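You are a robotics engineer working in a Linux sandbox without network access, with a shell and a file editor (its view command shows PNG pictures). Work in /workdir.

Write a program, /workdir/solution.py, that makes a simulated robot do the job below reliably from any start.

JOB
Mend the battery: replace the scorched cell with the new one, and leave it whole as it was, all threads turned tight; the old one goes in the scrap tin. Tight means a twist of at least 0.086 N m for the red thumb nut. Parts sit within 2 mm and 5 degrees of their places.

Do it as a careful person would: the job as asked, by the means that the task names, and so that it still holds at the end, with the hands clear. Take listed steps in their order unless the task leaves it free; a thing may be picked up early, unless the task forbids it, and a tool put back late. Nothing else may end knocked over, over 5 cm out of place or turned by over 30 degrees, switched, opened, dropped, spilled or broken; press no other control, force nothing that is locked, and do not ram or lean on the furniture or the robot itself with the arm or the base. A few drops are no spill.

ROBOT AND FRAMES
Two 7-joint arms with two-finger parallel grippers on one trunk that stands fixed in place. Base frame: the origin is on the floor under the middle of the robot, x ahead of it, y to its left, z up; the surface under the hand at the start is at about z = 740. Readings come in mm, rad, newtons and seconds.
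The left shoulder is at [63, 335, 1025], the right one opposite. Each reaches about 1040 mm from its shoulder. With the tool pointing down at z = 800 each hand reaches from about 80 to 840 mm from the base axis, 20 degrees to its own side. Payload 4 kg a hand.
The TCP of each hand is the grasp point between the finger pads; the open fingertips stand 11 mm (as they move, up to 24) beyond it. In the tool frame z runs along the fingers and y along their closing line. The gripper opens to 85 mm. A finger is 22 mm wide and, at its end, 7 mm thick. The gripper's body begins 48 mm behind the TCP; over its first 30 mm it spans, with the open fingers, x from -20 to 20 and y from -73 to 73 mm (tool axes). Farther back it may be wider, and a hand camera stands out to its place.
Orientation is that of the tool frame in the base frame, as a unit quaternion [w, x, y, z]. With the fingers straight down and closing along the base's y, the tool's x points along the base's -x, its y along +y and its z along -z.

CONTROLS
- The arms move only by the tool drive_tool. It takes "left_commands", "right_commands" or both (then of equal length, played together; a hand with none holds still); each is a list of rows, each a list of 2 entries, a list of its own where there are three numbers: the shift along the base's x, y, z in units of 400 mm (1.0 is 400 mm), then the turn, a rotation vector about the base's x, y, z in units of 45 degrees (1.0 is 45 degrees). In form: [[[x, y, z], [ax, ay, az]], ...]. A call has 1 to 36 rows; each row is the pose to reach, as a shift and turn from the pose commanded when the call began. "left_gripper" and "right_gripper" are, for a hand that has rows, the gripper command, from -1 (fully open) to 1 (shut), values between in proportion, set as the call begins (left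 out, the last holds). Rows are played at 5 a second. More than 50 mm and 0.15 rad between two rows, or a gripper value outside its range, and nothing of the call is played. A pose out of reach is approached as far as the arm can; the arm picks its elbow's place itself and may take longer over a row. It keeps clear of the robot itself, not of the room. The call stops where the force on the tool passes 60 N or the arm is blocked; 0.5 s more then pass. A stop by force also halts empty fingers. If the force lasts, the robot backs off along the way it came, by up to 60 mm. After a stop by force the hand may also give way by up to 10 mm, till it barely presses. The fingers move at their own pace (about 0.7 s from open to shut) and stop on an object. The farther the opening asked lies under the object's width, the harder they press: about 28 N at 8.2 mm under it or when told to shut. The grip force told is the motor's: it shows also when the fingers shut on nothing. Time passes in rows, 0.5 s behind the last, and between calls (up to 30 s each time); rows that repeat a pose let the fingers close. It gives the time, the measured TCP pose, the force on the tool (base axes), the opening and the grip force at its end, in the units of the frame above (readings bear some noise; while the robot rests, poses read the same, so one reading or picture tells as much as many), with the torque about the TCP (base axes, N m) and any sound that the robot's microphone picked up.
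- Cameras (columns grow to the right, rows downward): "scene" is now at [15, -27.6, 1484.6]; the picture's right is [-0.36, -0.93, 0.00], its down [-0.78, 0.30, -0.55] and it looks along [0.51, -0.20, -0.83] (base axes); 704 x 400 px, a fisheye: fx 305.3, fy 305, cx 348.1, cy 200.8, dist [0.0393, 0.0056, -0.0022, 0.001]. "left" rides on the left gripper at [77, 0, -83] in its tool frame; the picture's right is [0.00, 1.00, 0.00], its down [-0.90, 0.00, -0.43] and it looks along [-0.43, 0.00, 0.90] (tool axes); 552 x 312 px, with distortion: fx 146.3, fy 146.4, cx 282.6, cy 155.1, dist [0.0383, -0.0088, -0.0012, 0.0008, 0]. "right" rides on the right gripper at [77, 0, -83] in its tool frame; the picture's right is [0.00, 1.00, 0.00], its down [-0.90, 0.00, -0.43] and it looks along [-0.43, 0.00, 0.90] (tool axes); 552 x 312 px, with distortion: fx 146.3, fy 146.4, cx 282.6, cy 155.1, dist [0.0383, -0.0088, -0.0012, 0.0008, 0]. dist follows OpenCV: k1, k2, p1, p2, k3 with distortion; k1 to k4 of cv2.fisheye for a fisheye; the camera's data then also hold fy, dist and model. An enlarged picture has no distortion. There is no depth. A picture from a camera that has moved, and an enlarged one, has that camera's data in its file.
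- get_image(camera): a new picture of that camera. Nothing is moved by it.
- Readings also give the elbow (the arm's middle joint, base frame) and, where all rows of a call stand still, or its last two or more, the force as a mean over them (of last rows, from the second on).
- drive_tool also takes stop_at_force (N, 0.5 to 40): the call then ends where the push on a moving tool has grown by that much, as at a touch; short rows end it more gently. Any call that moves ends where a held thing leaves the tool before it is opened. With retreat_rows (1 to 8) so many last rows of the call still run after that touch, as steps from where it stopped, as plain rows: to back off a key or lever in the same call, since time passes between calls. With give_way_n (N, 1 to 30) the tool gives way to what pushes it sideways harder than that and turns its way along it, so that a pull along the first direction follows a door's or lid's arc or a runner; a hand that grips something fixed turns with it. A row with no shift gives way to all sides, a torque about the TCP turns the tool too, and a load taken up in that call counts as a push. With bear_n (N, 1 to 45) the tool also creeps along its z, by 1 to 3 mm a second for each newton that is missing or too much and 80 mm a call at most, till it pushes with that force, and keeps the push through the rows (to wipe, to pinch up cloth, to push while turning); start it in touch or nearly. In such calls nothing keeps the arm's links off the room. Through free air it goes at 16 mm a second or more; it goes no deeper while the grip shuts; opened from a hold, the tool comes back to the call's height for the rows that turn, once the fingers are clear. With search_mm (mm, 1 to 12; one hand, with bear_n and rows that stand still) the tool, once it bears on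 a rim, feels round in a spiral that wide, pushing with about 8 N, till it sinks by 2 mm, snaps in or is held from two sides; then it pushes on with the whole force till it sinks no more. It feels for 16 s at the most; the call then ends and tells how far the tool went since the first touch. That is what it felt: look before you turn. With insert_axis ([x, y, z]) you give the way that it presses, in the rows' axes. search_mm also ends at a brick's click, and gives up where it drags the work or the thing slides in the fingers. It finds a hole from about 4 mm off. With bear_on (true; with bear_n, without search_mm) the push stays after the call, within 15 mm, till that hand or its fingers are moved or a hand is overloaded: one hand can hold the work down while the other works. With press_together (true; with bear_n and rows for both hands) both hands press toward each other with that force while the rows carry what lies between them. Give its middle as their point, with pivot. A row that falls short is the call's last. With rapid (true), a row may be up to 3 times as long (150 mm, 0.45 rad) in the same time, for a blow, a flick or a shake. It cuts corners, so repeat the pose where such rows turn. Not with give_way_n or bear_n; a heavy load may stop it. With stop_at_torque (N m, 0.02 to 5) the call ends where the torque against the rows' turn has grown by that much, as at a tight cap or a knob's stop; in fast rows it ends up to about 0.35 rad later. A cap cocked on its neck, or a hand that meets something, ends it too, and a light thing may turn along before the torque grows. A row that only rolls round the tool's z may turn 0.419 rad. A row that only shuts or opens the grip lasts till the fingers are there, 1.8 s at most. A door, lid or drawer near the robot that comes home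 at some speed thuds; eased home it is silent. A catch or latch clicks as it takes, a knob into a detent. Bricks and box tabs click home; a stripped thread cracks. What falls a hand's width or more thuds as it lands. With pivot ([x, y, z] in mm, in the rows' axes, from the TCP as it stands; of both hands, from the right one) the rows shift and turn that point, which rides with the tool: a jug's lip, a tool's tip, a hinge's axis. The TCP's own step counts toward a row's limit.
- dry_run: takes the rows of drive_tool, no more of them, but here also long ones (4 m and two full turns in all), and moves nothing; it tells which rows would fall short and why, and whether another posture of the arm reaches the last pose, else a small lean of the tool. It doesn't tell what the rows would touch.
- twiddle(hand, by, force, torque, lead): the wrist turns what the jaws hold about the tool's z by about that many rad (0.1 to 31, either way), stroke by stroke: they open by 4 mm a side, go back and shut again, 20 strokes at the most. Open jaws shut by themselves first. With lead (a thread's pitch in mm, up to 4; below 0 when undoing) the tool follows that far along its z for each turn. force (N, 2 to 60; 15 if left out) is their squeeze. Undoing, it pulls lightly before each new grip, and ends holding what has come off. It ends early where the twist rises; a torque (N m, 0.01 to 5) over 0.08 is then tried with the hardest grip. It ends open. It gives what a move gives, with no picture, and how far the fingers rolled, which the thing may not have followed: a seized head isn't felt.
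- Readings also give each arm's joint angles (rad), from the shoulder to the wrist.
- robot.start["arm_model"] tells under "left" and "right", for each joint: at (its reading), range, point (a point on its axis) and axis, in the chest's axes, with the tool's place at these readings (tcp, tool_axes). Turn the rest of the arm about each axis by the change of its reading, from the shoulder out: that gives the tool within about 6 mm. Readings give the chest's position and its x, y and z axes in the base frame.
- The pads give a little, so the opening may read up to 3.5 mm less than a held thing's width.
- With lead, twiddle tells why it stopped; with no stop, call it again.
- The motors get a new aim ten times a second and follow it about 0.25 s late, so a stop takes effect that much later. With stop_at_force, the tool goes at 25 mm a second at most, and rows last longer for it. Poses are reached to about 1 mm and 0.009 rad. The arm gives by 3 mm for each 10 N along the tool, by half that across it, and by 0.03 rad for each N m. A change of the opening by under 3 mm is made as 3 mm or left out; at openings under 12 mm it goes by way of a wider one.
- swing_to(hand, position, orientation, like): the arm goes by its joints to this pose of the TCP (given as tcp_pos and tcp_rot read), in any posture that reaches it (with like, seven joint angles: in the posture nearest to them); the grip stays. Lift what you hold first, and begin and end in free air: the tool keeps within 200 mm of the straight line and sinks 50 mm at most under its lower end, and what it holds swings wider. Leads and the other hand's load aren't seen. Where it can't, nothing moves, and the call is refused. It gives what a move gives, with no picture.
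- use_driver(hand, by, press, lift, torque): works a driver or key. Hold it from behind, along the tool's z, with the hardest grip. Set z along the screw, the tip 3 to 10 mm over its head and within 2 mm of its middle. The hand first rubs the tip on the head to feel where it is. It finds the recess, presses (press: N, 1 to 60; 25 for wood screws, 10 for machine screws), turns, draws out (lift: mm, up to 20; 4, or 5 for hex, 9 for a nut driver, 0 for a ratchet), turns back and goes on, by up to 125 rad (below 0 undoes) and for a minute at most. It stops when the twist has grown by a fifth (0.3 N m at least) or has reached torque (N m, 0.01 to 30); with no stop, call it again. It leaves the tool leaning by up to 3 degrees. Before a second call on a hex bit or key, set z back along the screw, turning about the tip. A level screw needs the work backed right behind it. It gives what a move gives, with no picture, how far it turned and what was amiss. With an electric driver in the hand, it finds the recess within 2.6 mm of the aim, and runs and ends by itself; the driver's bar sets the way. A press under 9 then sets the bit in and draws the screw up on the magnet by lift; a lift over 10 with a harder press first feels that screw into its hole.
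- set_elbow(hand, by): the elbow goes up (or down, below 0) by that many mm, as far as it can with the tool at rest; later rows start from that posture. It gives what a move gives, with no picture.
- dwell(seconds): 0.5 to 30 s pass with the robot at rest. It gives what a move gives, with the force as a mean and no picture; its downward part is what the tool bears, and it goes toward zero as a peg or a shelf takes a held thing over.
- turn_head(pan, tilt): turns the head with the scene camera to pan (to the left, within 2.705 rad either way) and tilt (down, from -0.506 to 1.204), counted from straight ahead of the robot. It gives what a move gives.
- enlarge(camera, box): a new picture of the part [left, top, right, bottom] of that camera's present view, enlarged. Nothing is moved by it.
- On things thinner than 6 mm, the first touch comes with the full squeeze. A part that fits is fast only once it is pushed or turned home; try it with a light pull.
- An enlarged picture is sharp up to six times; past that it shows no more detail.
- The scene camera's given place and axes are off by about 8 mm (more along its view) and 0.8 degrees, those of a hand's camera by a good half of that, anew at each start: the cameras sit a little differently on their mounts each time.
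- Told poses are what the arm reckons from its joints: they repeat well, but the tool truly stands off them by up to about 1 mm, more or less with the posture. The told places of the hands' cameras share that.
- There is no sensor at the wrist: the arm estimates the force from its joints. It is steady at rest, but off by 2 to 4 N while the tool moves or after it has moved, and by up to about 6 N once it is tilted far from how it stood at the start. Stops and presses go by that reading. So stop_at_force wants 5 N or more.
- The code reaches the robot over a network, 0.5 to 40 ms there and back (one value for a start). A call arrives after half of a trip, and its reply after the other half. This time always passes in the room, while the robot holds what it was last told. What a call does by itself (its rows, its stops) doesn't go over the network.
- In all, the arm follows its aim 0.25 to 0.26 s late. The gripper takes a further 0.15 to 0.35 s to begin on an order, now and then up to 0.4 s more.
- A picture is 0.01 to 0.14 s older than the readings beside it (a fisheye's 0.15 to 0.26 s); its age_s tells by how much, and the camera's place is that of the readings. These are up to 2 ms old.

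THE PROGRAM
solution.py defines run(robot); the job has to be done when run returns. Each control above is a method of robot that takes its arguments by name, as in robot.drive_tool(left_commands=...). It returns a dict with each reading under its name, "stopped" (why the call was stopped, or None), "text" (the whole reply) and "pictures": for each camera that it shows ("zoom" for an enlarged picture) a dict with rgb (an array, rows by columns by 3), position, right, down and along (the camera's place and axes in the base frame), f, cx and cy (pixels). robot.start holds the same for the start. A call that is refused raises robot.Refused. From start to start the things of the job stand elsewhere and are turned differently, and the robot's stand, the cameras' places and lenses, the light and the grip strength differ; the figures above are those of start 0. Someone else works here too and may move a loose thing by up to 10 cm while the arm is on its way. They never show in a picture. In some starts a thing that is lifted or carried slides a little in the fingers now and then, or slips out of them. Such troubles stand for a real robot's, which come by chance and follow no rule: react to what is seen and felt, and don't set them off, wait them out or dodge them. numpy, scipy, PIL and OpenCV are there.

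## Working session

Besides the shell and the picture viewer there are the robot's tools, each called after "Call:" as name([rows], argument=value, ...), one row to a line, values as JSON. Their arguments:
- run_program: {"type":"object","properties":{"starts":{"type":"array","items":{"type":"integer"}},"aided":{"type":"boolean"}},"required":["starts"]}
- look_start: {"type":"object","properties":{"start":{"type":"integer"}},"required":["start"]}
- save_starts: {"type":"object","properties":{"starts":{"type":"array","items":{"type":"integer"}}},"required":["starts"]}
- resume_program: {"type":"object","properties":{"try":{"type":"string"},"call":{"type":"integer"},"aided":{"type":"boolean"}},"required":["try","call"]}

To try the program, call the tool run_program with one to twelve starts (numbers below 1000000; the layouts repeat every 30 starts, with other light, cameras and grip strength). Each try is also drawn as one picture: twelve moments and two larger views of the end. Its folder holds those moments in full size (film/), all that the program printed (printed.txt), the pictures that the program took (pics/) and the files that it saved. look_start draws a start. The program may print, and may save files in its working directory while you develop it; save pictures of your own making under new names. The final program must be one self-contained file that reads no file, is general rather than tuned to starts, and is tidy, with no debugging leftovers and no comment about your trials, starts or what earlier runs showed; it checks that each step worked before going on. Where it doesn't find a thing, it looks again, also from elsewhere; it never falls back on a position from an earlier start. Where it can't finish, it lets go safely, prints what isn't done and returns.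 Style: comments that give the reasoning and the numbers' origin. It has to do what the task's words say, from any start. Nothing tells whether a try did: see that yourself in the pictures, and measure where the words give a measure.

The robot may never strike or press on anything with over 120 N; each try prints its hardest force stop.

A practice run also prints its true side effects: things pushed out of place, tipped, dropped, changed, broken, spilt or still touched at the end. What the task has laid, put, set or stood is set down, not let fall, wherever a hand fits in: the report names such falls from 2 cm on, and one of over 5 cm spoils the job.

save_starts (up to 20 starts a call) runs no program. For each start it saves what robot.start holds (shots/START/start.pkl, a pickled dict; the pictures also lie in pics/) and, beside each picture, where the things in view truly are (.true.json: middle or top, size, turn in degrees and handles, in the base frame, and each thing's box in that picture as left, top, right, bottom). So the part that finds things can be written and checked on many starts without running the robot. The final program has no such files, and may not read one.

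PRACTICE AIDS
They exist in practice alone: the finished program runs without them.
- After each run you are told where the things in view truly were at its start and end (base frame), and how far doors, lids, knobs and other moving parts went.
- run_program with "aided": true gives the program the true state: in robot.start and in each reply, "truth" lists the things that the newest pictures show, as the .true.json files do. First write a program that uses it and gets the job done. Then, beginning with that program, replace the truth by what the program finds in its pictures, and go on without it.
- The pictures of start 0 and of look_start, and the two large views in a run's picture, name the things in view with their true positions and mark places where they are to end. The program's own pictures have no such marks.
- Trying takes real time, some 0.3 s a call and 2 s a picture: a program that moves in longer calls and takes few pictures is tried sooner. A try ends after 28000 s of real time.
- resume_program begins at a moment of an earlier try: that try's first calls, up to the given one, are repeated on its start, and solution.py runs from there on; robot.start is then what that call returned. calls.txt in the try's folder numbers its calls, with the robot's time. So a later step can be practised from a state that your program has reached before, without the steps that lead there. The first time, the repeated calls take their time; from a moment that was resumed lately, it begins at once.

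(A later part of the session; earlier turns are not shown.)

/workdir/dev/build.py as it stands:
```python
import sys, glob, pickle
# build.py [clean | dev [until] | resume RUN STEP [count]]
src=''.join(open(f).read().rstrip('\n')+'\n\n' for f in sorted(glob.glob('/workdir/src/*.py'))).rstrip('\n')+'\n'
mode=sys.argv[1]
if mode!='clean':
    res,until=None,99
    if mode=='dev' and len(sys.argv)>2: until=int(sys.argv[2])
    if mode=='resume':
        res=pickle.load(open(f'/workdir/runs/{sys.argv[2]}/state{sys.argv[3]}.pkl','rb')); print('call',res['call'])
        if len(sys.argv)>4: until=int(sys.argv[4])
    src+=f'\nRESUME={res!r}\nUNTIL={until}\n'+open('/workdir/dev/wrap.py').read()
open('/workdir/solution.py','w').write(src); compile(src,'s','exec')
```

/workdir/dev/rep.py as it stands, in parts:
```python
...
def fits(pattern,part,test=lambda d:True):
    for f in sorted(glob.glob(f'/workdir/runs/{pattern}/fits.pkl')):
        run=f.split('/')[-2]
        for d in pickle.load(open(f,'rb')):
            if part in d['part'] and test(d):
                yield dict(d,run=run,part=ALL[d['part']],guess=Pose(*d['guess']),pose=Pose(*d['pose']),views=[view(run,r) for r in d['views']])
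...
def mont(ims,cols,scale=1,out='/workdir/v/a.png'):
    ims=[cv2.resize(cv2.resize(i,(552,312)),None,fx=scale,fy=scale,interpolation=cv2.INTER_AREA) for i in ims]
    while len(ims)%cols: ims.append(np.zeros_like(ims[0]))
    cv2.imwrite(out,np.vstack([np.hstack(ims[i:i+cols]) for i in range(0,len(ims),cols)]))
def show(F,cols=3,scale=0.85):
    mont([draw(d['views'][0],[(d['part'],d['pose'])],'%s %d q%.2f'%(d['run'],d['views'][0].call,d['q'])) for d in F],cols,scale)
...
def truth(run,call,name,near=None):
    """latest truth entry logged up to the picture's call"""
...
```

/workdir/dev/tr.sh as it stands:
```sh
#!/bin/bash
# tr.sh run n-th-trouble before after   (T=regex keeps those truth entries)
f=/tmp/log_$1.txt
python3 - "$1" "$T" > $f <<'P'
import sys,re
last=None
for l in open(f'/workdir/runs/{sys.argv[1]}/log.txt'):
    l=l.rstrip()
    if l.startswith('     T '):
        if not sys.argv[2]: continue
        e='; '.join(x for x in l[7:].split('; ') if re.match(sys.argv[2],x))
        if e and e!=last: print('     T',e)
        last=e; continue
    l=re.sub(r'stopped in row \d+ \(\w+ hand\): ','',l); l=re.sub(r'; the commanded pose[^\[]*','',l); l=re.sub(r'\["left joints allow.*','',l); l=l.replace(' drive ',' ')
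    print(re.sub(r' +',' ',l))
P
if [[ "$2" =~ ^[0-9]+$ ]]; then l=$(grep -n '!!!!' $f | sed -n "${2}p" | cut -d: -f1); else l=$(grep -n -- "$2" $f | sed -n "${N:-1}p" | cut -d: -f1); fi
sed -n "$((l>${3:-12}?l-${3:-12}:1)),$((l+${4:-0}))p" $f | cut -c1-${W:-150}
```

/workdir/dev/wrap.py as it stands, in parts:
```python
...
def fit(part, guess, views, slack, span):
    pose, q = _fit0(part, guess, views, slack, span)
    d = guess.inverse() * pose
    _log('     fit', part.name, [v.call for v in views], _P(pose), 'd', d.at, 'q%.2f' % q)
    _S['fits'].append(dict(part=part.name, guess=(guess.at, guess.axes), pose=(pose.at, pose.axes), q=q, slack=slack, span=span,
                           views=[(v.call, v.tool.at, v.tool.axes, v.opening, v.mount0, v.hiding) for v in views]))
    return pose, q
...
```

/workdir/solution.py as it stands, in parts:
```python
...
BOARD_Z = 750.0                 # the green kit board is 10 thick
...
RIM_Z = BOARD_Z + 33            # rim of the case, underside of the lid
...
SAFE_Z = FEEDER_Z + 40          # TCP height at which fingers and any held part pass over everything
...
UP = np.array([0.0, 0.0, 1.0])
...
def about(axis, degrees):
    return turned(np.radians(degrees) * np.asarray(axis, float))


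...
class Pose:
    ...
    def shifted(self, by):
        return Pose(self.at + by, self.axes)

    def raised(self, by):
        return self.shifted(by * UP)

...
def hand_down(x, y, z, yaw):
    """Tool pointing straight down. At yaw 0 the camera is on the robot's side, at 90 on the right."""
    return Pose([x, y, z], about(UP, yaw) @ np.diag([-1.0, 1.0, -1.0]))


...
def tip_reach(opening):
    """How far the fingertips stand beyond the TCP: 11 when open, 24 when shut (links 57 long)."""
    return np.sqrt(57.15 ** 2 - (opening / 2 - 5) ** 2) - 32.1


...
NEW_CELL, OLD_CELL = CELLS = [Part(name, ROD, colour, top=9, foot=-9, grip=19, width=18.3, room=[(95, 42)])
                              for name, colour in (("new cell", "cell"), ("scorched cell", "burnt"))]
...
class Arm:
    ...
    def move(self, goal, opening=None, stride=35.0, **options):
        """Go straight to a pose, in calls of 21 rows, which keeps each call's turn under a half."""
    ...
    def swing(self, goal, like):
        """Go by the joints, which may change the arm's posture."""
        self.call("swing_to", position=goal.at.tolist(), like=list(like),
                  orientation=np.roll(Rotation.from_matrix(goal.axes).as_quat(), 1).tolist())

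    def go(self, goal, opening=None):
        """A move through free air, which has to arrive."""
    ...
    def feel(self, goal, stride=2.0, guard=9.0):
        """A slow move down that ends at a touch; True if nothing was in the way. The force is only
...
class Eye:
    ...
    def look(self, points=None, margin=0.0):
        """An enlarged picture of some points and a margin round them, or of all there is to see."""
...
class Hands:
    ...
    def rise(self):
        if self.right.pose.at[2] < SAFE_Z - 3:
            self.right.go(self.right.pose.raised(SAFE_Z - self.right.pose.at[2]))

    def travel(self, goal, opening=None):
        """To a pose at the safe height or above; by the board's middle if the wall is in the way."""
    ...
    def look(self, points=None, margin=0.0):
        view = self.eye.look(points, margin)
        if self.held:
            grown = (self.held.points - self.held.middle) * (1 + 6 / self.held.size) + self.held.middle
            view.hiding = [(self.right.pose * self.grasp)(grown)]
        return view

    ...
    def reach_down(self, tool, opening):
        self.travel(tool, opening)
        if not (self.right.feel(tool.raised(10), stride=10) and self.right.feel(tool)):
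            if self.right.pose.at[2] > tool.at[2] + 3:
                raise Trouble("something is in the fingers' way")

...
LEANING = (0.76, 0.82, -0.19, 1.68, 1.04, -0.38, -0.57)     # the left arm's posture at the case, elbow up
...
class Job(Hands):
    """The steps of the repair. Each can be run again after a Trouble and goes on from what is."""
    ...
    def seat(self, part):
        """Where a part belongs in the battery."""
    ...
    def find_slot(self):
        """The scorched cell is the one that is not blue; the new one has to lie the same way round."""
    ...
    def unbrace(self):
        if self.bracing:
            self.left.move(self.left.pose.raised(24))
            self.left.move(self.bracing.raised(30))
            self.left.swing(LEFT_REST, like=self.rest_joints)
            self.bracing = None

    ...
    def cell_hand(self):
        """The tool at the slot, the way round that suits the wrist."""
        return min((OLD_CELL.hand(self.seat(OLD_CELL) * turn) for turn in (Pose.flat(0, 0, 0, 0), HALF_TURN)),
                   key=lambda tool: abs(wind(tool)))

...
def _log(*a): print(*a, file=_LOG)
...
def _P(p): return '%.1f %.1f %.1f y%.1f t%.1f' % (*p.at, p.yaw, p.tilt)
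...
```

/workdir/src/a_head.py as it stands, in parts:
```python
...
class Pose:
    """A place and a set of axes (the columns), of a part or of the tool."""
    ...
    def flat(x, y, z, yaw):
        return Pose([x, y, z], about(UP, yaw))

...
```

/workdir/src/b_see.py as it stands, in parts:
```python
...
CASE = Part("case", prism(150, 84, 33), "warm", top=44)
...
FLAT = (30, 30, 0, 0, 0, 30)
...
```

```bash
cd /workdir && cat > dev/t8.py <<'E'
exec(open('dev/rep.py').read())
s=pickle.load(open('shots/0/start.pkl','rb'))
m=s['arm_model']['left']
for k in m: print(k, np.array(m[k]))
P=np.array(m['point']); print(np.linalg.norm(np.diff(P,axis=0),axis=1), np.linalg.norm(np.array(m['tcp'])-P,axis=1))
E
python3 dev/t8.py; for f in runs/0[12]*/log.txt; do a=$(grep -A6 '> brace' $f | grep ' l ' | head -5 | awk '{print $5,$6,$7,$8,$9,$10}' | tr '\n' '|'); [ -n "$a" ] && echo "$(echo $f | cut -d/ -f2) $(python3 -c "
import pickle,sys,os
f='$f'.replace('log.txt','state6.pkl')
print(round(pickle.load(open(f,'rb'))['slot'][0][0]) if os.path.exists(f) else '?')") $a"; done | cut -c1-230 | tail -24
```

```text
at [ 0.58  0.43 -0.41  1.33  0.17  1.41  2.16]
range [[-3.05  3.05]
 [-2.2   2.2 ]
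 [-3.05  3.05]
 [ 0.03  2.53]
 [-3.05  3.05]
 [-2.04  2.04]
 [-3.05  3.05]]
point [[  60.   330.  -128.4]
 [  62.9  334.5    0. ]
 [ 139.9  291.9  191.2]
 [ 208.2  240.3  383.5]
 [ 317.4   65.4  352.5]
 [ 375.4  -21.7  336.1]
 [ 375.5  -21.9  168.7]]
axis [[ 0.    0.   -1.  ]
 [ 0.55  0.84  0.  ]
 [ 0.35 -0.23  0.91]
 [ 0.81  0.57 -0.17]
 [ 0.55 -0.82 -0.15]
 [ 0.83  0.56  0.  ]
 [ 0.   -0.   -1.  ]]
slides [False False False False False False False]
tcp [375.7 -22.   26.6]
tool_axes [[-1.  0. -0.]
 [ 0.  1. -0.]
 [ 0. -0. -1.]]
[128.51 210.48 210.49 208.51 105.92 167.4 ] [497.59 475.02 425.71 473.53 342.42 309.5  142.1 ]
019_start23 ? 374.9 100.1 1079.9 y-0.0 t0.1 w85.2|375.1 100.0 1079.8 y0.2 t0.2 w85.2|374.7 100.2 1079.9 y0.0 t0.3 w85.2|375.1 100.4 1079.6 y-0.2 t0.3 w85.2|375.4 100.3 1079.8 y0.3 t0.1 w85.2|
019_start27 0 442.3 -363.4 874.6 y94.4 t54.9 w85.1|445.8 -412.3 811.9 y94.2 t55.0 w76.5|445.6 -413.2 800.8 y94.4 t55.3 w76.5|442.4 -362.8 874.4 y94.6 t55.2 w76.5|445.2 -412.9 812.7 y94.2 t54.8 w76.5|
019_start4 ? 396.5 -462.2 874.6 y101.0 t55.0 w85.1|404.7 -510.3 812.0 y101.5 t54.8 w76.6|405.0 -511.2 800.3 y100.7 t55.7 w76.6|396.0 -462.6 874.9 y101.1 t55.1 w76.6|405.4 -510.1 811.0 y101.1 t54.8 w76.6|
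019_start7 0 330.7 -319.6 874.9 y119.0 t55.1 w85.2|353.1 -362.4 812.1 y118.4 t55.1 w76.5|353.7 -363.6 800.5 y119.0 t55.5 w76.5|
019_start8 0 431.4 -413.3 874.4 y115.3 t55.0 w85.2|452.8 -457.3 812.8 y115.2 t55.0 w76.3|452.2 -458.1 800.7 y115.2 t55.5 w76.3|431.5 -413.0 874.9 y115.2 t55.0 w76.3|453.2 -457.7 812.7 y115.0 t55.0 w76.3|
022_start0 0 374.0 -358.0 874.2 y103.4 t55.0 w85.2|386.7 -405.3 812.6 y103.9 t55.1 w76.3|386.2 -406.7 801.2 y103.9 t55.2 w76.3|
022_start1 0 369.5 -249.1 874.3 y119.1 t55.0 w85.1|393.7 -291.8 812.0 y119.7 t55.0 w76.2|394.4 -291.9 800.3 y119.6 t55.5 w76.2|
022_start10 0 398.5 -405.8 875.3 y113.6 t55.0 w85.3|418.1 -450.7 812.6 y113.6 t54.9 w74.5|416.5 -452.8 802.9 y113.3 t55.3 w64.8|
022_start12 0 459.7 -451.7 875.2 y81.6 t55.0 w85.3|450.9 -501.0 811.3 y81.0 t55.0 w76.3|452.7 -501.3 800.8 y81.0 t55.6 w76.3|
022_start13 0 339.3 -393.6 874.6 y114.8 t54.9 w85.1|359.1 -437.8 812.5 y115.1 t55.1 w76.4|358.6 -438.6 800.3 y115.1 t55.4 w76.4|
022_start14 ? 409.7 -417.1 875.2 y108.4 t55.0 w85.3|424.8 -462.6 812.2 y108.5 t54.9 w74.5|426.4 -464.2 800.5 y108.9 t55.5 w63.7|407.0 -411.3 875.2 y108.4 t55.2 w74.0|423.5 -458.5 813.0 y108.4 t54.8 w74.0|
022_start23 ? 476.8 -346.8 874.4 y54.7 t55.1 w85.2|476.4 -347.0 874.9 y55.0 t54.9 w76.3|477.5 -347.2 874.7 y54.7 t54.8 w76.3|477.2 -346.9 874.9 y55.0 t55.2 w76.3|477.3 -347.2 875.1 y54.8 t55.1 w76.3|
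022_start3 0 443.4 -400.3 874.2 y109.3 t54.9 w85.2|459.0 -447.0 812.6 y109.3 t55.2 w76.4|460.0 -448.7 800.6 y109.0 t55.2 w76.4|
022_start32 0 433.4 -295.1 874.9 y92.7 t54.9 w85.3|435.2 -345.6 811.8 y92.5 t54.8 w76.5|435.8 -345.9 800.7 y92.6 t55.7 w76.5|
022_start9 0 421.0 -353.0 874.9 y100.6 t54.9 w85.2|429.4 -401.1 811.6 y101.0 t55.1 w76.5|429.7 -401.8 800.5 y100.8 t55.4 w76.5|
```

```bash
cd /workdir && cat dev/t6.py; cat > dev/t9.py <<'E'
exec(open('dev/rep.py').read())
F=[d for d in fits('022_start1[04]','case',lambda d:d['q']<0.85)]
print(len(F))
show(F[:4],2,1.3)
E
python3 dev/t9.py
```

```text
exec(open('/workdir/dev/rep.py').read())
good=lambda d:d['run'] not in('022_start0','022_start12')
F=[d for d in fits('0[12][92]_start[!2]*','case') if good(d)]
o0=outline
def o1(view,points):
    p,n=o0(view,points); k=p[:,2]>points[:,2].max()-0.5
    return p[k],n[k]
rng=np.random.default_rng(0); R=[]
for d in F:
    t=truth(d['run'],d['views'][0].call,'case'); T=Pose.flat(t[0],t[1],750,t[3]); row=[]
    g=T*Pose.flat(*rng.uniform(-7,7,2),0,rng.uniform(-3,3))
    for o in (o0,o1):
        outline=o
        p,q=fit(CASE,g,d['views'],FLAT,12); e=T.inverse()*p
        row+=[e.at[0],e.at[1],wrap(e.yaw),q]
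    R.append(row)
    if max(np.abs(row))>1.6: print(d['run'],d['views'][0].call,np.array(row))
R=np.array(R); print(len(R)); print(np.percentile(R,[0,5,50,95,100],axis=0),R.std(0))
outline=o0
F=[d for d in fits('0[12][92]_start[!2]*','new cell',lambda d:len(d['views'])==2 and d['q']>0.4) if good(d)]
for L in (65,63.5,62.5,61.5):
    part=Part('c',prism(18.4,18.4,L,9.2)[:,[2,0,1]]-[L/2,0,0],'cell'); out=[]
    for d in F:
        p,q=fit(part,d['guess'],d['views'],LYING,8); p=d['views'][0].red_end_first(p); t=truth(d['run'],d['views'][0].call,'cell',p.at)
        out.append([np.sign((d['views'][0].camera.at-p.at)@p.axes[:,0]),*p.inverse()(t[:3]),q])
    out=np.array(out); print(L,[ (int((out[:,0]==s).sum()),out[out[:,0]==s].mean(0)[1:],out[out[:,0]==s].std(0)[1:2]) for s in (1,-1)])
2
```

View /workdir/v/a.png

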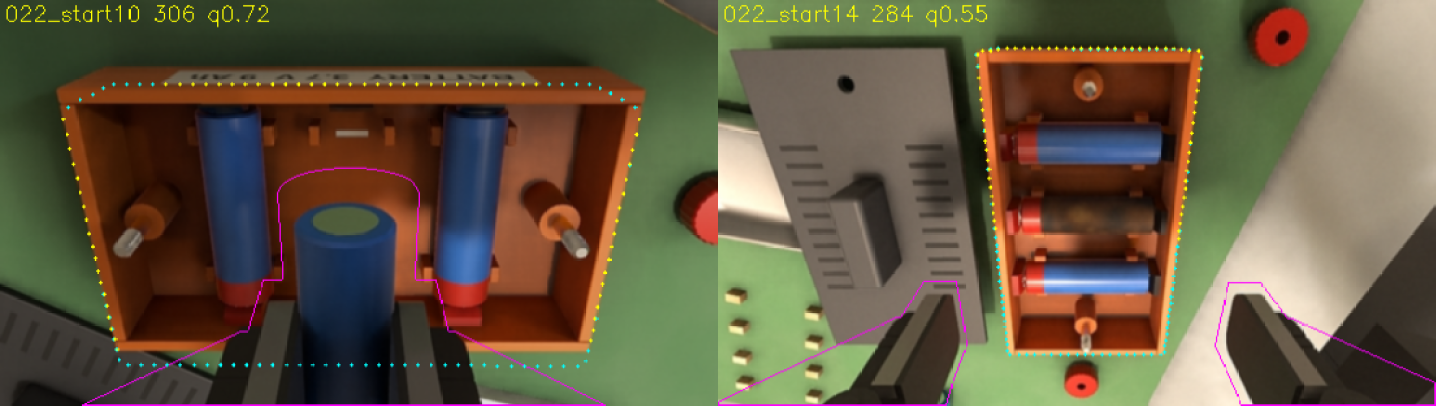

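```bash
cd /workdir && for r in $(ls runs | grep -E '^(022|019)'); do echo "$r $(grep -m1 ' mount ' runs/$r/log.txt)"; grep -B1 -m1 ' mount ' runs/$r/log.txt | head -1 | cut -c1-120; done; sed -n 1,30p runs/022_start14/log.txt | cut -c1-150
```

```text
019_start2      mount [-0.2  2.8  0.6] [ 0.2  0.1 -0. ] 417.6 -405.9 783.0 y-102.5 t0.0 err 0.10 ['0.81', '0.94', '0.79', '0.81']
     T case 418 -406 772 y-102 t0; lid 418 -406 797 y-102 t0; cell 573 -406 759 y-19 t0; nut 431 -345 793 y-102 t0; nut 
019_start23      mount [-3.2  6.4  4.1] [0.5 0.6 0. ] 410.1 -427.6 783.0 y-141.1 t0.0 err 0.07 ['0.71', '0.88', '0.89', '0.90']
     T case 410 -428 772 y-141 t0; lid 410 -428 797 y-141 t0; cell 360 -565 759 y-43 t0; nut 459 -389 793 y-141 t0; nut 
019_start27      mount [-1.1 -2.1 -2.4] [0.2 0.3 0. ] 434.8 -463.9 783.0 y-105.0 t0.0 err 0.08 ['0.82', '0.88', '0.78', '0.68']
     T case 435 -463 772 y-105 t0; lid 435 -463 797 y-105 t0; cell 678 -443 749 y-172 t56; nut 451 -403 793 y-105 t0; nu
019_start4      mount [-4.3  5.5 -5.3] [-0.1 -0.3  0.1] 402.8 -557.7 783.0 y-94.3 t0.0 err 0.09 ['0.86', '0.85', '0.74', '0.63']
     T case 403 -557 772 y-94 t0; lid 403 -557 797 y-94 t0; cell 403 -423 759 y-161 t0; nut 408 -496 793 y-94 t0; nut 39
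019_start7      mount [ 1.3 -0.3 -8.1] [-0.1 -0.4 -0.1] 370.8 -423.0 783.0 y-76.4 t0.0 err 0.09 ['0.88', '0.94', '0.84', '0.82']
     T case 370 -423 772 y-76 t0; lid 370 -423 797 y-76 t0; cell 491 -317 759 y-84 t3; nut 355 -363 793 y-76 t0; nut 385
019_start8      mount [ 4.  -3.3  7.6] [-0.1 -0.4  0.1] 468.4 -515.5 783.0 y-81.7 t0.0 err 0.09 ['0.81', '0.90', '0.77', '0.93']
     T case 469 -516 772 y-81 t0; lid 469 -516 797 y-81 t0; cell 670 -337 759 y74 t0; nut 459 -455 793 y-81 t0; nut 478 
022_start0      mount [-3.2  6.3  6.7] [-0.2 -0.2  3.8] 399.4 -467.9 783.0 y-88.2 t0.0 err 0.10 ['0.67', '0.74', '0.88', '0.84']
     T case 400 -468 772 y-85 t0; lid 400 -468 797 y-85 t0; cell 535 -355 759 y88 t11; nut 395 -406 793 y-85 t0; nut 406
022_start1      mount [-1.   0.1 -3.1] [-0.   0.3  0.1] 404.6 -343.2 783.0 y-77.3 t0.0 err 0.11 ['0.82', '0.89', '0.88', '0.70']
     T case 404 -343 772 y-77 t0; lid 404 -343 797 y-77 t0; cell 545 -385 759 y-144 t0; nut 390 -283 793 y-77 t0; nut 41
022_start10      mount [-4.1  2.9 11. ] [ 0.2 -0.1 -0. ] 438.6 -497.8 783.0 y-66.1 t0.0 err 0.08 ['0.78', '0.91', '0.86', '0.91']
     T case 439 -497 772 y-66 t0; lid 439 -497 797 y-66 t0; cell 539 -329 759 y67 t0; nut 413 -441 793 y-66 t0; nut 464 
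022_start12      mount [  3.1   9.3 -10.3] [0.3 0.4 3.8] 435.5 -553.2 783.0 y-109.1 t0.0 err 0.10 ['0.82', '0.93', '0.91', '0.79']
     T case 437 -553 772 y-105 t0; lid 437 -553 797 y-105 t0; cell 590 -439 759 y-3 t0; nut 453 -493 793 y-105 t0; nut 4
022_start13      mount [-6.5 -6.9 -0.4] [-0.3 -0.3 -0. ] 395.0 -475.3 783.0 y-53.6 t0.0 err 0.13 ['0.91', '0.69', '0.64', '0.85']
     T case 395 -475 772 y-53 t0; lid 395 -475 797 y-53 t0; cell 481 -320 759 y-162 t0; nut 358 -425 793 y-53 t0; nut 43
022_start14      mount [ 1.8 -4.1 -5.7] [ 0.2 -0.4 -0.1] 443.6 -512.5 783.0 y-71.6 t0.0 err 0.08 ['0.78', '0.91', '0.84', '0.93']
     T case 443 -512 772 y-72 t0; lid 443 -512 797 y-72 t0; cell 488 -325 759 y8 t0; nut 424 -453 793 y-72 t0; nut 463 -
022_start23      mount [-3.2  6.4  4.2] [0.4 0.5 0.1] 410.0 -427.6 783.0 y-141.2 t0.0 err 0.07 ['0.79', '0.91', '0.89', '0.81']
     T case 410 -428 772 y-141 t0; lid 410 -428 797 y-141 t0; cell 360 -565 759 y-43 t0; nut 459 -389 793 y-141 t0; nut 
022_start3      mount [-3.3 -2.1  1.5] [-0.2  0.4  0.2] 461.8 -508.9 783.0 y-86.0 t0.0 err 0.10 ['0.72', '0.83', '0.90', '0.82']
     T case 462 -510 772 y-86 t0; lid 462 -510 797 y-86 t0; cell 527 -358 759 y-127 t0; nut 457 -448 793 y-86 t0; nut 46
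022_start32      mount [ 3.2  1.8 -9.1] [ 0.4 -0.  -0. ] 418.7 -405.5 783.0 y-102.1 t0.0 err 0.09 ['0.68', '0.94', '0.69', '0.68']
     T case 418 -406 772 y-102 t0; lid 418 -406 797 y-102 t0; cell 574 -406 759 y-19 t0; nut 431 -345 793 y-102 t0; nut 
022_start9      mount [-3.9 -4.   2.3] [ 0.1 -0.3 -0.1] 429.5 -460.0 783.0 y-95.6 t0.0 err 0.08 ['0.69', '0.90', '0.79', '0.92']
     T case 430 -461 772 y-96 t0; lid 430 -461 797 y-96 t0; cell 497 -616 759 y179 t0; nut 436 -399 793 y-96 t0; nut 423
     T case 443 -512 772 y-72 t0; lid 443 -512 797 y-72 t0; cell 488 -325 759 y8 t0; nut 424 -453 793 y-72 t0; nut 463 -571 793 y-72 t0
==== 0 find the battery attempt 0 call 1 t 0
     T case 443 -512 772 y-72 t0; lid 443 -512 797 y-72 t0; cell 488 -325 759 y8 t0; nut 424 -453 793 y-72 t0; nut 463 -571 793 y-72 t0
   2 2s l drive 374.7 100.4 1060.5 y0.1 t0.1 w85.3 F [ 2.6 -1.7  1.5] j7 141 ey 297   
     T case 443 -512 772 y-72 t0; lid 443 -512 797 y-72 t0; cell 488 -325 759 y8 t0; nut 424 -453 793 y-72 t0; nut 463 -571 793 y-72 t0; tin 583 -484 
   3 3s r drive 449.6 -449.9 1019.8 y0.1 t0.1 w85.3 F [0.7 0.4 0. ] j7 -147 ey -293   
  > survey
     T case 443 -512 772 y-72 t0; lid 443 -512 797 y-72 t0; cell 488 -325 759 y8 t0; nut 424 -453 793 y-72 t0; nut 463 -571 793 y-72 t0; tin 583 -484 
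   4 6s r drive 469.9 -350.1 1020.0 y90.0 t0.2 w85.3 F [1.  0.6 0.4] j7 -79 ey -300   
     T case 443 -512 772 y-72 t0; lid 443 -512 797 y-72 t0; cell 488 -325 759 y8 t0; nut 424 -453 793 y-72 t0; nut 463 -571 793 y-72 t0; tin 583 -484 
     T case 443 -512 772 y-72 t0; lid 443 -512 797 y-72 t0; cell 488 -325 759 y8 t0; nut 424 -453 793 y-72 t0; nut 463 -571 793 y-72 t0; tin 583 -484 
   6 8s r drive 470.3 -491.0 1020.4 y89.8 t0.4 w85.3 F [0.1 1.4 0.5] j7 -58 ey -337   
     T case 443 -512 772 y-72 t0; lid 443 -512 797 y-72 t0; cell 488 -325 759 y8 t0; nut 424 -453 793 y-72 t0; nut 463 -571 793 y-72 t0; tin 583 -484 
     fit board [5, 7] 503.5 -477.7 750.0 y1.8 t0.0 d [3.2 3.  0. ] q0.47
     T case 443 -512 772 y-72 t0; lid 443 -512 797 y-72 t0; cell 488 -325 759 y8 t0; nut 424 -453 793 y-72 t0; nut 463 -571 793 y-72 t0; tin 583 -484 
   8 10s r drive 439.5 -513.7 929.9 y90.0 t0.2 w85.3 F [ 1.4  1.1 -0.2] j7 -50 ey -350   
     T case 443 -512 772 y-72 t0; lid 443 -512 797 y-72 t0; cell 488 -325 759 y8 t0; nut 424 -453 793 y-72 t0; nut 463 -571 793 y-72 t0; tin 583 -484 
     fit lid [9] 439.5 -512.5 783.0 y-71.4 t0.0 d [-1.6 -0.1  0. ] q0.41
     T case 443 -512 772 y-72 t0; lid 443 -512 797 y-72 t0; cell 488 -325 759 y8 t0; nut 424 -453 793 y-72 t0; nut 463 -571 793 y-72 t0; tin 583 -484 
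  10 13s r drive 439.9 -511.7 845.0 y-179.9 t0.2 w85.3 F [ 2.1  1.5 -0.1] j7 29 ey -417   
     T case 443 -512 772 y-72 t0; lid 443 -512 797 y-72 t0; cell 488 -325 759 y8 t0; nut 424 -453 793 y-72 t0; nut 463 -571 793 y-72 t0; tin 583 -484 
     T case 443 -512 772 y-72 t0; lid 443 -512 797 y-72 t0; cell 488 -325 759 y8 t0; nut 424 -453 793 y-72 t0; nut 463 -571 793 y-72 t0; tin 583 -484 
  12 16s r drive 439.7 -512.7 845.3 y90.0 t0.4 w85.3 F [0.4 1.  0.1] j7 -43 ey -353   
     T case 443 -512 772 y-72 t0; lid 443 -512 797 y-72 t0; cell 488 -325 759 y8 t0; nut 424 -453 793 y-72 t0; nut 463 -571 793 y-72 t0; tin 583 -484 
     T case 443 -512 772 y-72 t0; lid 443 -512 797 y-72 t0; cell 488 -325 759 y8 t0; nut 424 -453 793 y-72 t0; nut 463 -571 793 y-72 t0; tin 583 -484 
  14 19s r drive 439.9 -512.4 845.0 y-0.1 t0.5 w85.3 F [1.7 1.9 0. ] j7 -116 ey -290   
     T case 443 -512 772 y-72 t0; lid 443 -512 797 y-72 t0; cell 488 -325 759 y8 t0; nut 424 -453 793 y-72 t0; nut 463 -571 793 y-72 t0; tin 583 -484 
  15 21s r set_e 439.6 -512.5 844.8 y-0.0 t0.4 w85.3 F [ 2.   1.7 -0.1] j7 -138 ey -371   ['right hand out of reach, approached as far as the arm can:
     T case 443 -512 772 y-72 t0; lid 443 -512 797 y-72 t0; cell 488 -325 759 y8 t0; nut 424 -453 793 y-72 t0; nut 463 -571 793 y-72 t0; tin 583 -484 
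     mount [ 1.8 -4.1 -5.7] [ 0.2 -0.4 -0.1] 443.6 -512.5 783.0 y-71.6 t0.0 err 0.08 ['0.78', '0.91', '0.84', '0.93']
```

```bash
cd /workdir && W=170 T='case|nut|lid|tin' dev/tr.sh 022_start14 'find_slot' 14 6; cat > dev/t9.py <<'E'
exec(open('dev/rep.py').read())
F=[d for d in fits('022_start14','case')]
for d in F: print(d['views'][0].call,d['pose'].at,d['pose'].yaw,d['q'],truth(d['run'],d['views'][0].call,'case'))
d=[d for d in F if d['views'][0].call==284][0]
for dy in (-6,-3,0,3,6):
  for span in (3,12):
    p,q=fit(CASE,d['guess']*Pose.flat(dy,0,0,0),d['views'],FLAT,span); print(dy,span,p.at,p.yaw,q)
E
python3 dev/t9.py
```

```text
 274 456s r 508.1 -622.1 788.7 y17.8 t0.1 w14.0 F [0.6 0.2 1.4] j7 -115 ey -455 g9.0
 275 458s r 508.5 -621.8 784.8 y18.3 t0.1 w14.0 F [0.1 0.3 2.8] j7 -115 ey -456 g9.0
 276 459s r 508.0 -622.1 782.1 y18.3 t0.4 w14.0 F [-0.1 0.7 2.1] j7 -114 ey -459 g9.0
 277 461s r 508.0 -622.4 775.8 y18.2 t0.3 w14.0 F [-0.4 0.1 1.9] j7 -114 ey -460 g9.0 STOP force
 278 462s r 507.8 -622.4 775.8 y18.2 t0.3 w14.0 F [-0.7 0.1 1.7] j7 -114 ey -460 g9.0 STOP force
 < lower -0.30075721974549197
 off [-0.2 -0.3 -0.3]
 279 463s r 507.7 -622.4 775.7 y18.2 t0.3 w22.7 F [-0.4 0.1 1.5] j7 -114 ey -460
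 280 464s r 508.0 -622.3 856.1 y18.2 t0.3 w22.7 F [ 1.1 1.1 -0.5] j7 -116 ey -439
==== 5 put the scorched cell in the tin attempt 0 call 280 t 464.5
 > find scrap tin
 281 467s r 589.9 -483.6 855.9 y5.2 t0.4 w39.7 F [-0.5 0.5 0.3] j7 -144 ey -348
 fit scrap tin [282] 582.6 -484.8 750.0 y-173.5 t0.0 d [7.4 0.1 0. ] q0.40
 < find 582.6 -484.8 750.0 y-173.5 t0.0
 > find_slot
 > find case
 283 470s r 443.0 -516.9 856.0 y108.4 t0.5 w85.3 F [-1.2 1.6 0.6] j7 -48 ey -437
 fit case [284] 443.1 -516.7 750.0 y-71.5 t0.0 d [-0.1 -0.1 0. ] q0.55
 < find 443.1 -516.7 750.0 y-71.5 t0.0
 285 474s r 442.7 -516.8 880.8 y-161.5 t0.3 w27.5 F [0.6 1.9 0. ] j7 28 ey -487
 > brace
266 [ 443.26 -516.73  750.  ] -71.55699846891501 0.9 [ 443. -517.  772.  -72.    0.]
284 [ 443.13 -516.7   750.  ] -71.4943130481188 0.55 [ 443. -517.  772.  -72.    0.]
298 [ 440.75 -511.62  750.  ] -71.53775679277258 0.8666666666666667 [ 440. -512.  772.  -72.    0.]
-6 3 [ 441.35 -511.37  750.  ] -71.48984141327938 0.3
-6 12 [ 443.13 -516.7   750.  ] -71.49497268258247 0.55
-3 3 [ 443.14 -516.7   750.  ] -71.4959644684684 0.55
-3 12 [ 443.13 -516.7   750.  ] -71.49481234151345 0.55
0 3 [ 443.14 -516.7   750.  ] -71.49661032485945 0.55
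0 12 [ 443.13 -516.7   750.  ] -71.4943130481188 0.55
3 3 [ 444.3  -520.05  750.  ] -71.57186973318402 0.4583333333333333
3 12 [ 443.13 -516.7   750.  ] -71.49420281580805 0.55
6 3 [ 444.3  -520.05  750.  ] -71.57313552084632 0.4583333333333333
6 12 [ 443.13 -516.7   750.  ] -71.4938076571996 0.55
```

```bash
cd /workdir && W=170 T='case' dev/tr.sh 022_start10 '> brace' 5 18; python3 dev/build.py resume 022_start10 5 1 && cat >> solution.py <<'E'

def _try(self):
    self.find_slot()
    self.travel(Pose([*self.seat(OLD_CELL).at[:2], SAFE_Z + 25], self.cell_hand().axes), 27)
    case = self.things[CASE]
    tip = case([-50, 0, RIM_Z - BOARD_Z])
    first = True
    for skew, half in ((0, 36.8), (0, 38.3), (0, 39.5), (0, 35.5), (15, 38.3), (-25, 38.3), (15, 35.5)):
        opening = 2 * half / np.cos(np.radians(skew))
        axes = hand_down(0, 0, 0, case.yaw + 180 + skew).axes @ about([0, 1, 0], 55)
        tool = Pose(tip + axes @ [11, 0, -tip_reach(opening)], axes)
        _log('HOLD', skew, half, _P(tool))
        if first: self.left.swing(tool.shifted(40 * UP - 60 * tool.axes[:, 2]), like=LEANING); first = False
        self.left.go(tool.raised(12), opening)
        self.left.feel(tool.raised(-12))
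        self.left.move(self.left.pose.raised(-8))
        self.look(case(CASE.points), 10)
        self.left.move(self.left.pose.raised(30))
Job.scrap_old_cell = _try
E
```

```text
 > find case
 259 444s r 440.2 -502.4 856.7 y113.2 t0.2 w85.3 F [-0.1 0.1 1. ] j7 -31 ey -379
 fit case [260] 440.6 -502.4 750.0 y-66.4 t0.0 d [-0. -0.4 0. ] q0.97
 < find 440.6 -502.4 750.0 y-66.4 t0.0
 261 447s r 441.1 -502.6 881.5 y-156.1 t0.5 w26.6 F [-1.1 -0.7 0.7] j7 44 ey -426
 > brace
 262 458s l swing 398.5 -405.8 875.3 y113.6 t55.0 w85.3 F [0.8 0.6 2.1] j7 -53 ey 1
 263 459s l 418.1 -450.7 812.6 y113.6 t54.9 w74.5 F [ 0.9 -0.3 2.7] j7 -53 ey -32
 264 462s l 416.5 -452.8 802.9 y113.3 t55.3 w64.8 F [-0.3 -0.8 5.4] j7 -54 ey -39 g9.0 STOP force
 265 464s l 418.3 -451.6 801.5 y113.6 t55.1 w73.4 F [-1. 0.4 4.9] j7 -54 ey -38 g9.0 STOP force
 266 466s l 418.8 -451.1 801.3 y113.7 t55.2 w73.4 F [-1. 0.7 4. ] j7 -53 ey -38 g9.0 STOP force
 267 467s l 418.7 -451.5 801.2 y113.8 t55.2 w74.2 F [-0.5 2.6 10.7] j7 -53 ey -39
 > pick scorched cell 440.6 -502.4 765.0 y23.6 t0.0 440.6 -502.4 784.0 y-156.4 t0.0
 268 468s r 440.5 -501.9 855.7 y-156.7 t0.2 w26.6 F [ 0.4 -0.8 0.1] j7 44 ey -433
 269 471s r 440.6 -503.0 794.2 y-156.2 t0.1 w26.6 F [-0.4 0.2 0.8] j7 43 ey -452 g9.0
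 270 473s r 440.5 -502.3 783.7 y-156.2 t0.1 w26.6 F [-1.3 0.2 1.8] j7 43 ey -455 g9.0
 271 474s r 440.2 -501.9 783.8 y-156.2 t0.1 w18.4 F [-2. 0.9 1.7] j7 43 ey -455
     T case 441 -502 772 y-66 t0
 272 477s r 441.1 -502.6 808.4 y-156.3 t0.1 w18.4 F [0. 0.7 0.5] j7 43 ey -448 ['heard: pop']
 273 478s r 440.2 -502.0 855.8 y-156.3 t0.1 w18.4 F [-0.1 0.4 -0.2] j7 44 ey -434
 > unbrace
 274 479s l 418.1 -451.2 817.3 y113.8 t54.7 w73.4 F [ 1.3 -0.1 3.4] j7 -53 ey -29
 275 480s l 397.7 -405.6 905.1 y113.5 t55.0 w73.4 F [ 0.7 -1.6 2.2] j7 -53 ey 21
 276 491s l swing 375.0 100.6 1059.7 y0.2 t0.3 w73.4 F [ 0.3 -0.7 0.9] j7 144 ey 289
call 256
```

Call:
resume_program(try="022_start10", call=256, aided=true)

```text
start 10: the program ran to its end; ended at 522 s after 54 calls; force stops 0; side effects: none; picture: runs/024_start10/film.png
truly, at the start (base frame, mm): battery case middle [439.0, -497.0, 772.0], turned -66.0 degrees; battery case lid middle [439.0, -497.0, 797.0], turned -66.0 degrees; cell middle [539.0, -329.0, 759.0], turned 67.0 degrees; red thumb nut middle [413.0, -441.0, 793.0], turned -66.0 degrees; red thumb nut middle [464.0, -554.0, 793.0], turned -66.0 degrees; scrap tin top [598.0, -447.0, 754.0], turned -10.0 degrees; mailer right front ear middle [338.0, -60.0, 741.0], turned to -0.0 degrees (shut 90.0, open 0.0); mailer right outer wall middle [425.0, -70.0, 741.0], turned to -0.0 degrees (shut 90.0, open 0.0); mailer right wall top middle [425.0, -105.0, 741.0], turned to 0.0 degrees (shut 90.0, open 0.0); mailer front wall middle [337.0, 50.0, 741.0], turned to 0.0 degrees (shut 90.0, open 0.0); mailer right inner wall middle [425.0, -139.0, 741.0], turned to 0.0 degrees (shut 90.0, open 0.0); label middle [525.0, -190.0,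 816.0], turned -90.0 degrees; mailer middle [425.0, 50.0, 741.0], turned -90.0 degrees; mailer right back ear middle [512.0, -60.0, 741.0], turned to 0.0 degrees (shut 90.0, open 0.0); green kit board middle [498.0, -467.0, 748.0], turned -92.0 degrees; microcontroller middle [425.0, -212.0, 748.0], turned -4.0 degrees
truly, at the end (base frame, mm): battery case middle [446.0, -494.0, 772.0], turned -71.0 degrees; white clamp bar middle [506.0, -425.0, 754.0], turned -81.0 degrees; battery case lid middle [574.0, -565.0, 764.0], turned -96.0 degrees; cell middle [433.0, -460.0, 765.0], turned -71.0 degrees; cell middle [539.0, -327.0, 759.0], turned 67.0 degrees; cell middle [458.0, -527.0, 765.0], turned -71.0 degrees; red thumb nut middle [381.0, -569.0, 756.0], turned 16.0 degrees; red thumb nut middle [396.0, -390.0, 756.0], turned 105.0 degrees; scorched cell middle [446.0, -494.0, 765.0], turned -71.0 degrees; scrap tin top [598.0, -447.0, 754.0], turned -10.0 degrees; green kit board middle [498.0, -467.0, 748.0], turned -92.0 degrees; scrap tin middle [598.0, -447.0, 761.0], turned -10.0 degrees; microcontroller middle [425.0, -212.0, 748.0], turned -4.0 degrees; label middle [525.0, -190.0, 816.0], turned -90.0 degrees; label feeder middle [586.0, -190.0, 777.0], turned -90.0 degrees; mailer right inner wall middle [425.0, -139.0, 741.0], turned to 0.0 degrees (shut 90.0, open 0.0)
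truly, parts that move: mailer right front ear turns from 90 (shut) to 0 (open) degrees: -0 at the start, -0 to -0 on the way, -0 at the end; mailer right outer wall turns from 90 (shut) to 0 (open) degrees: -0 at the start, -0 to -0 on the way, -0 at the end; mailer right wall top turns from 90 (shut) to 0 (open) degrees: 0 at the start, 0 to 0 on the way, 0 at the end; mailer front wall turns from 90 (shut) to 0 (open) degrees: 0 at the start, 0 to 0 on the way, 0 at the end; mailer right inner wall turns from 90 (shut) to 0 (open) degrees: 0 at the start, 0 to 0 on the way, 0 at the end; mailer right back ear turns from 90 (shut) to 0 (open) degrees: 0 at the start, 0 to 0 on the way, 0 at the end; mailer left front ear turns from 90 (shut) to 0 (open) degrees: -0 at the start, -0 to -0 on the way, -0 at the end; mailer left outer wall turns from 90 (shut) to 0 (open) degrees: -0 at the start, -0 to -0 on the way, -0 at the end
The battery is mended.
```

```bash
cd /workdir && W=130 T='case' dev/tr.sh 024_start10 'HOLD' 0 70; python3 - <<'E'
exec(open('dev/rep.py').read())
fs=sorted(glob.glob('runs/024_start10/pics/*zoom*.png'))[-7:]
mont([cv2.imread(f) for f in fs][:6],3,0.9)
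E
```

```text
HOLD 0 36.8 418.6 -450.8 800.8 y113.6 t55.0
 265 458s l swing 398.7 -405.5 875.3 y113.9 t54.9 w85.3 F [1.1 0.4 2.4] j7 -53 ey 2
 266 459s l 419.0 -451.1 812.6 y113.2 t55.1 w74.5 F [ 1. -0.7 2.5] j7 -53 ey -31
 267 462s l 418.9 -451.4 802.1 y113.7 t55.5 w69.1 F [1.4 0.3 4.5] j7 -55 ey -41 g9.0 STOP force
 268 464s l 417.9 -451.0 801.5 y113.7 t54.8 w74.2 F [0. 0.1 2.9] j7 -55 ey -38 g9.0 STOP force
 269 465s l 419.6 -450.7 802.8 y114.0 t55.2 w64.1 F [1.1 0. 3.7] j7 -54 ey -39 g9.0 STOP force
     T case 440 -499 772 y-66 t0
 270 468s l 418.6 -452.4 794.5 y113.4 t55.1 w77.8 F [ 2.9 -3.7 2.5] j7 -54 ey -41 g9.0 STOP force
 271 470s l 418.5 -451.5 795.1 y113.7 t55.2 w72.4 F [ 0.9 -0.1 8.8] j7 -54 ey -41 g9.0
 272 471s l 418.4 -450.6 795.2 y113.5 t55.0 w75.6 F [ 1.4 -3.8 3.1] j7 -54 ey -40
 273 472s l 419.2 -450.4 795.5 y113.5 t55.4 w71.6 F [-0.1 2.4 10.6] j7 -53 ey -41
     T case 440 -498 772 y-67 t0
 275 474s l 418.5 -449.6 817.5 y113.5 t54.9 w73.1 F [ 1.1 -1. 3. ] j7 -53 ey -29
HOLD 0 38.3 418.9 -451.5 800.2 y113.6 t55.0
 276 475s l 419.3 -451.5 812.1 y113.5 t54.9 w76.3 F [1.3 1.1 2.6] j7 -53 ey -31
 277 478s l 419.1 -452.3 800.7 y113.5 t55.5 w76.3 F [ 0.8 -0.3 2.7] j7 -52 ey -39 g9.0 STOP force
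 278 480s l 419.3 -452.1 800.8 y114.0 t55.3 w76.3 F [1.1 1.3 3.7] j7 -52 ey -38 g9.0 STOP force
 279 481s l 419.7 -453.1 800.5 y114.1 t55.2 w77.0 F [ 1.5 3. 10.6] j7 -52 ey -38
 281 482s l 418.9 -452.4 822.9 y114.0 t54.8 w76.3 F [ 0.4 -0.2 2.6] j7 -52 ey -26
HOLD 0 39.5 419.2 -452.2 799.7 y113.6 t55.0
 282 483s l 419.1 -451.7 811.9 y113.5 t54.8 w79.6 F [ 2. -0.8 2.9] j7 -51 ey -30
     T case 441 -498 772 y-67 t0
 283 486s l 415.3 -454.8 801.6 y113.1 t55.6 w69.8 F [-1.7 0.5 4.9] j7 -50 ey -38 g9.0 STOP force
     T case 444 -496 772 y-70 t0
 284 488s l 423.9 -452.1 793.1 y114.0 t55.0 w80.3 F [-1.9 -0.6 10.1] j7 -50 ey -39 g9.0
     T case 444 -495 772 y-70 t0
 285 490s l 423.2 -451.7 793.1 y114.0 t55.0 w82.1 F [-0.9 -1.6 5.5] j7 -50 ey -38
 286 492s l 422.9 -453.6 791.8 y113.6 t55.1 w83.9 F [-1.6 -2.8 10.1] j7 -49 ey -39
     T case 445 -495 772 y-71 t0
 288 493s l 424.0 -450.1 812.6 y114.0 t54.6 w79.6 F [0.7 0.1 2.7] j7 -50 ey -26
HOLD 0 35.5 418.3 -450.1 801.3 y113.6 t55.0
 289 494s l 418.2 -449.9 813.9 y114.0 t55.0 w71.6 F [ 0.6 -0.5 3. ] j7 -49 ey -30
 290 497s l 417.8 -450.1 788.6 y113.5 t54.9 w71.6 F [ 0. -0.4 3.2] j7 -48 ey -39 g9.0
 291 498s l 418.0 -451.1 784.4 y113.4 t55.1 w72.0 F [ 1.7 -0.4 6.7] j7 -48 ey -41
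     T case 445 -494 772 y-71 t0
 293 499s l 417.6 -450.0 810.8 y113.4 t54.9 w71.6 F [ 0.7 -0.2 3. ] j7 -51 ey -31
HOLD 15 38.3 418.2 -452.9 799.7 y128.6 t55.0
 294 500s l 417.8 -453.2 811.4 y128.7 t54.8 w79.6 F [0.8 0.1 1.8] j7 -57 ey -60
 295 503s l 418.3 -453.6 790.9 y128.5 t55.2 w79.6 F [0.6 0. 6.3] j7 -58 ey -67 g9.0
 296 504s l 418.4 -453.2 791.2 y128.3 t55.1 w79.2 F [ 0.5 -2. 4.5] j7 -58 ey -67
 297 505s l 418.7 -454.7 790.1 y128.5 t55.5 w79.9 F [-0.2 -1.1 9.7] j7 -58 ey -69
 299 506s l 418.5 -452.2 812.7 y128.6 t55.3 w79.6 F [0.6 0.3 2.7] j7 -56 ey -60
HOLD -25 38.3 421.1 -453.6 798.5 y88.6 t55.0
 300 508s l 421.2 -454.3 810.6 y88.6 t54.7 w85.0 F [1. 2.2 3.1] j7 -78 ey 18
 301 512s l 421.0 -454.6 792.3 y88.7 t55.4 w85.0 F [0.5 1.7 6.5] j7 -72 ey 19 g9.0
 302 512s l 420.9 -453.6 792.7 y88.4 t55.3 w84.2 F [0.2 0.2 4. ] j7 -74 ey 19
 303 513s l 422.3 -454.7 791.5 y88.6 t55.6 w85.3 F [-0.2 0.9 7.7] j7 -72 ey 19
 305 514s l 421.6 -453.8 815.1 y88.6 t55.3 w85.0 F [1.2 0.9 3.3] j7 -77 ey 20
HOLD 15 35.5 417.1 -451.6 800.9 y128.6 t55.0
 306 517s l 416.3 -450.9 813.0 y128.7 t55.1 w73.4 F [ 0.3 -0.7 1.3] j7 -56 ey -59
 307 520s l 417.5 -452.3 790.7 y128.5 t55.2 w74.2 F [ 1.1 -1.5 5.6] j7 -57 ey -67 g9.0
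 308 521s l 417.7 -454.7 788.6 y128.3 t55.3 w74.2 F [ 0.6 -0.9 10.8] j7 -57 ey -68
     T case 446 -494 772 y-71 t0
 310 522s l 417.8 -451.5 810.8 y128.4 t54.9 w73.4 F [ 0.5 -0.2 4.4] j7 -55 ey -60
```

View /workdir/v/a.png

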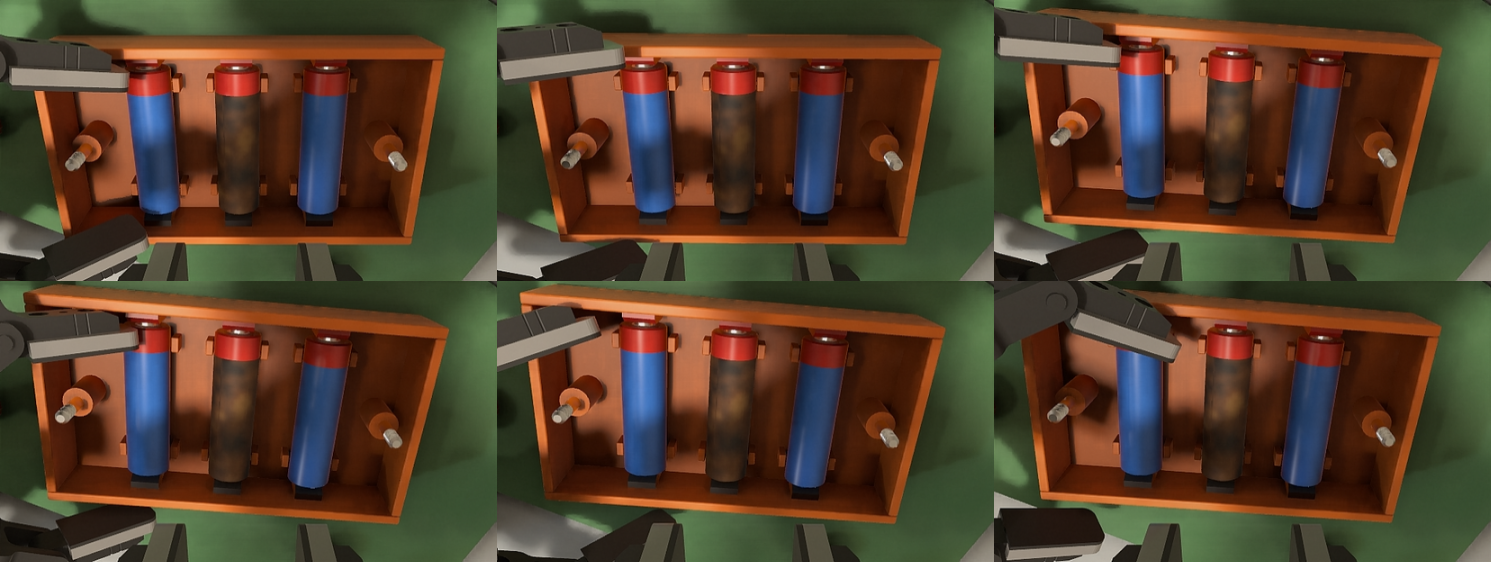

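```bash
cd /workdir && python3 dev/build.py resume 022_start10 5 1 && cat > dev/x_brace.py <<'E'

def _hold(case, skew, lean, over):
    s = np.radians(skew)
    across = np.array([-abs(np.sin(s)), np.sign(s) * np.cos(s), 0])
    length = min(81 / np.cos(s), 31.5 / abs(np.sin(s)))
    tip = case([-42, -40.5 * np.sign(s), RIM_Z - BOARD_Z] + across * length / 2)
    opening = length - 4.4
    axes = hand_down(0, 0, 0, case.yaw + 180 + skew).axes @ about([0, 1, 0], lean)
    return Pose(tip + axes @ [11, 0, over - tip_reach(opening)], axes), opening
def _try(self):
    first = True
    for skew, lean, over in HOLDS:
        self.find_slot()
        self.travel(Pose([*self.seat(OLD_CELL).at[:2], SAFE_Z + 25], self.cell_hand().axes), 27)
        case = self.things[CASE]
        tool, opening = _hold(case, skew, lean, over)
        _log('HOLD', skew, lean, over, _P(tool), opening, 'reach', np.linalg.norm(tool([0, 0, -309.5]) - [63, 335, 1025]))
        try: self.left.swing(tool.shifted(40 * UP - 60 * tool.axes[:, 2]), like=LEANING)
        except self.left.robot.Refused: continue
        self.bracing = self.left.pose
        self.left.go(tool.raised(12), opening)
        self.left.feel(tool.raised(-12))
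        self.left.move(self.left.pose.raised(-8))
        self.look(case(CASE.points), 10)
        self.reach_down(self.cell_hand(), 27)
        self.rise()
        self.unbrace()
Job.scrap_old_cell = _try
E
cat dev/x_brace.py >> solution.py; echo 'HOLDS=[(12,55,0),(-12,55,0),(-30,55,4),(30,55,4),(-45,55,4),(-30,65,4)]' >> solution.py
```

```text
call 256
```

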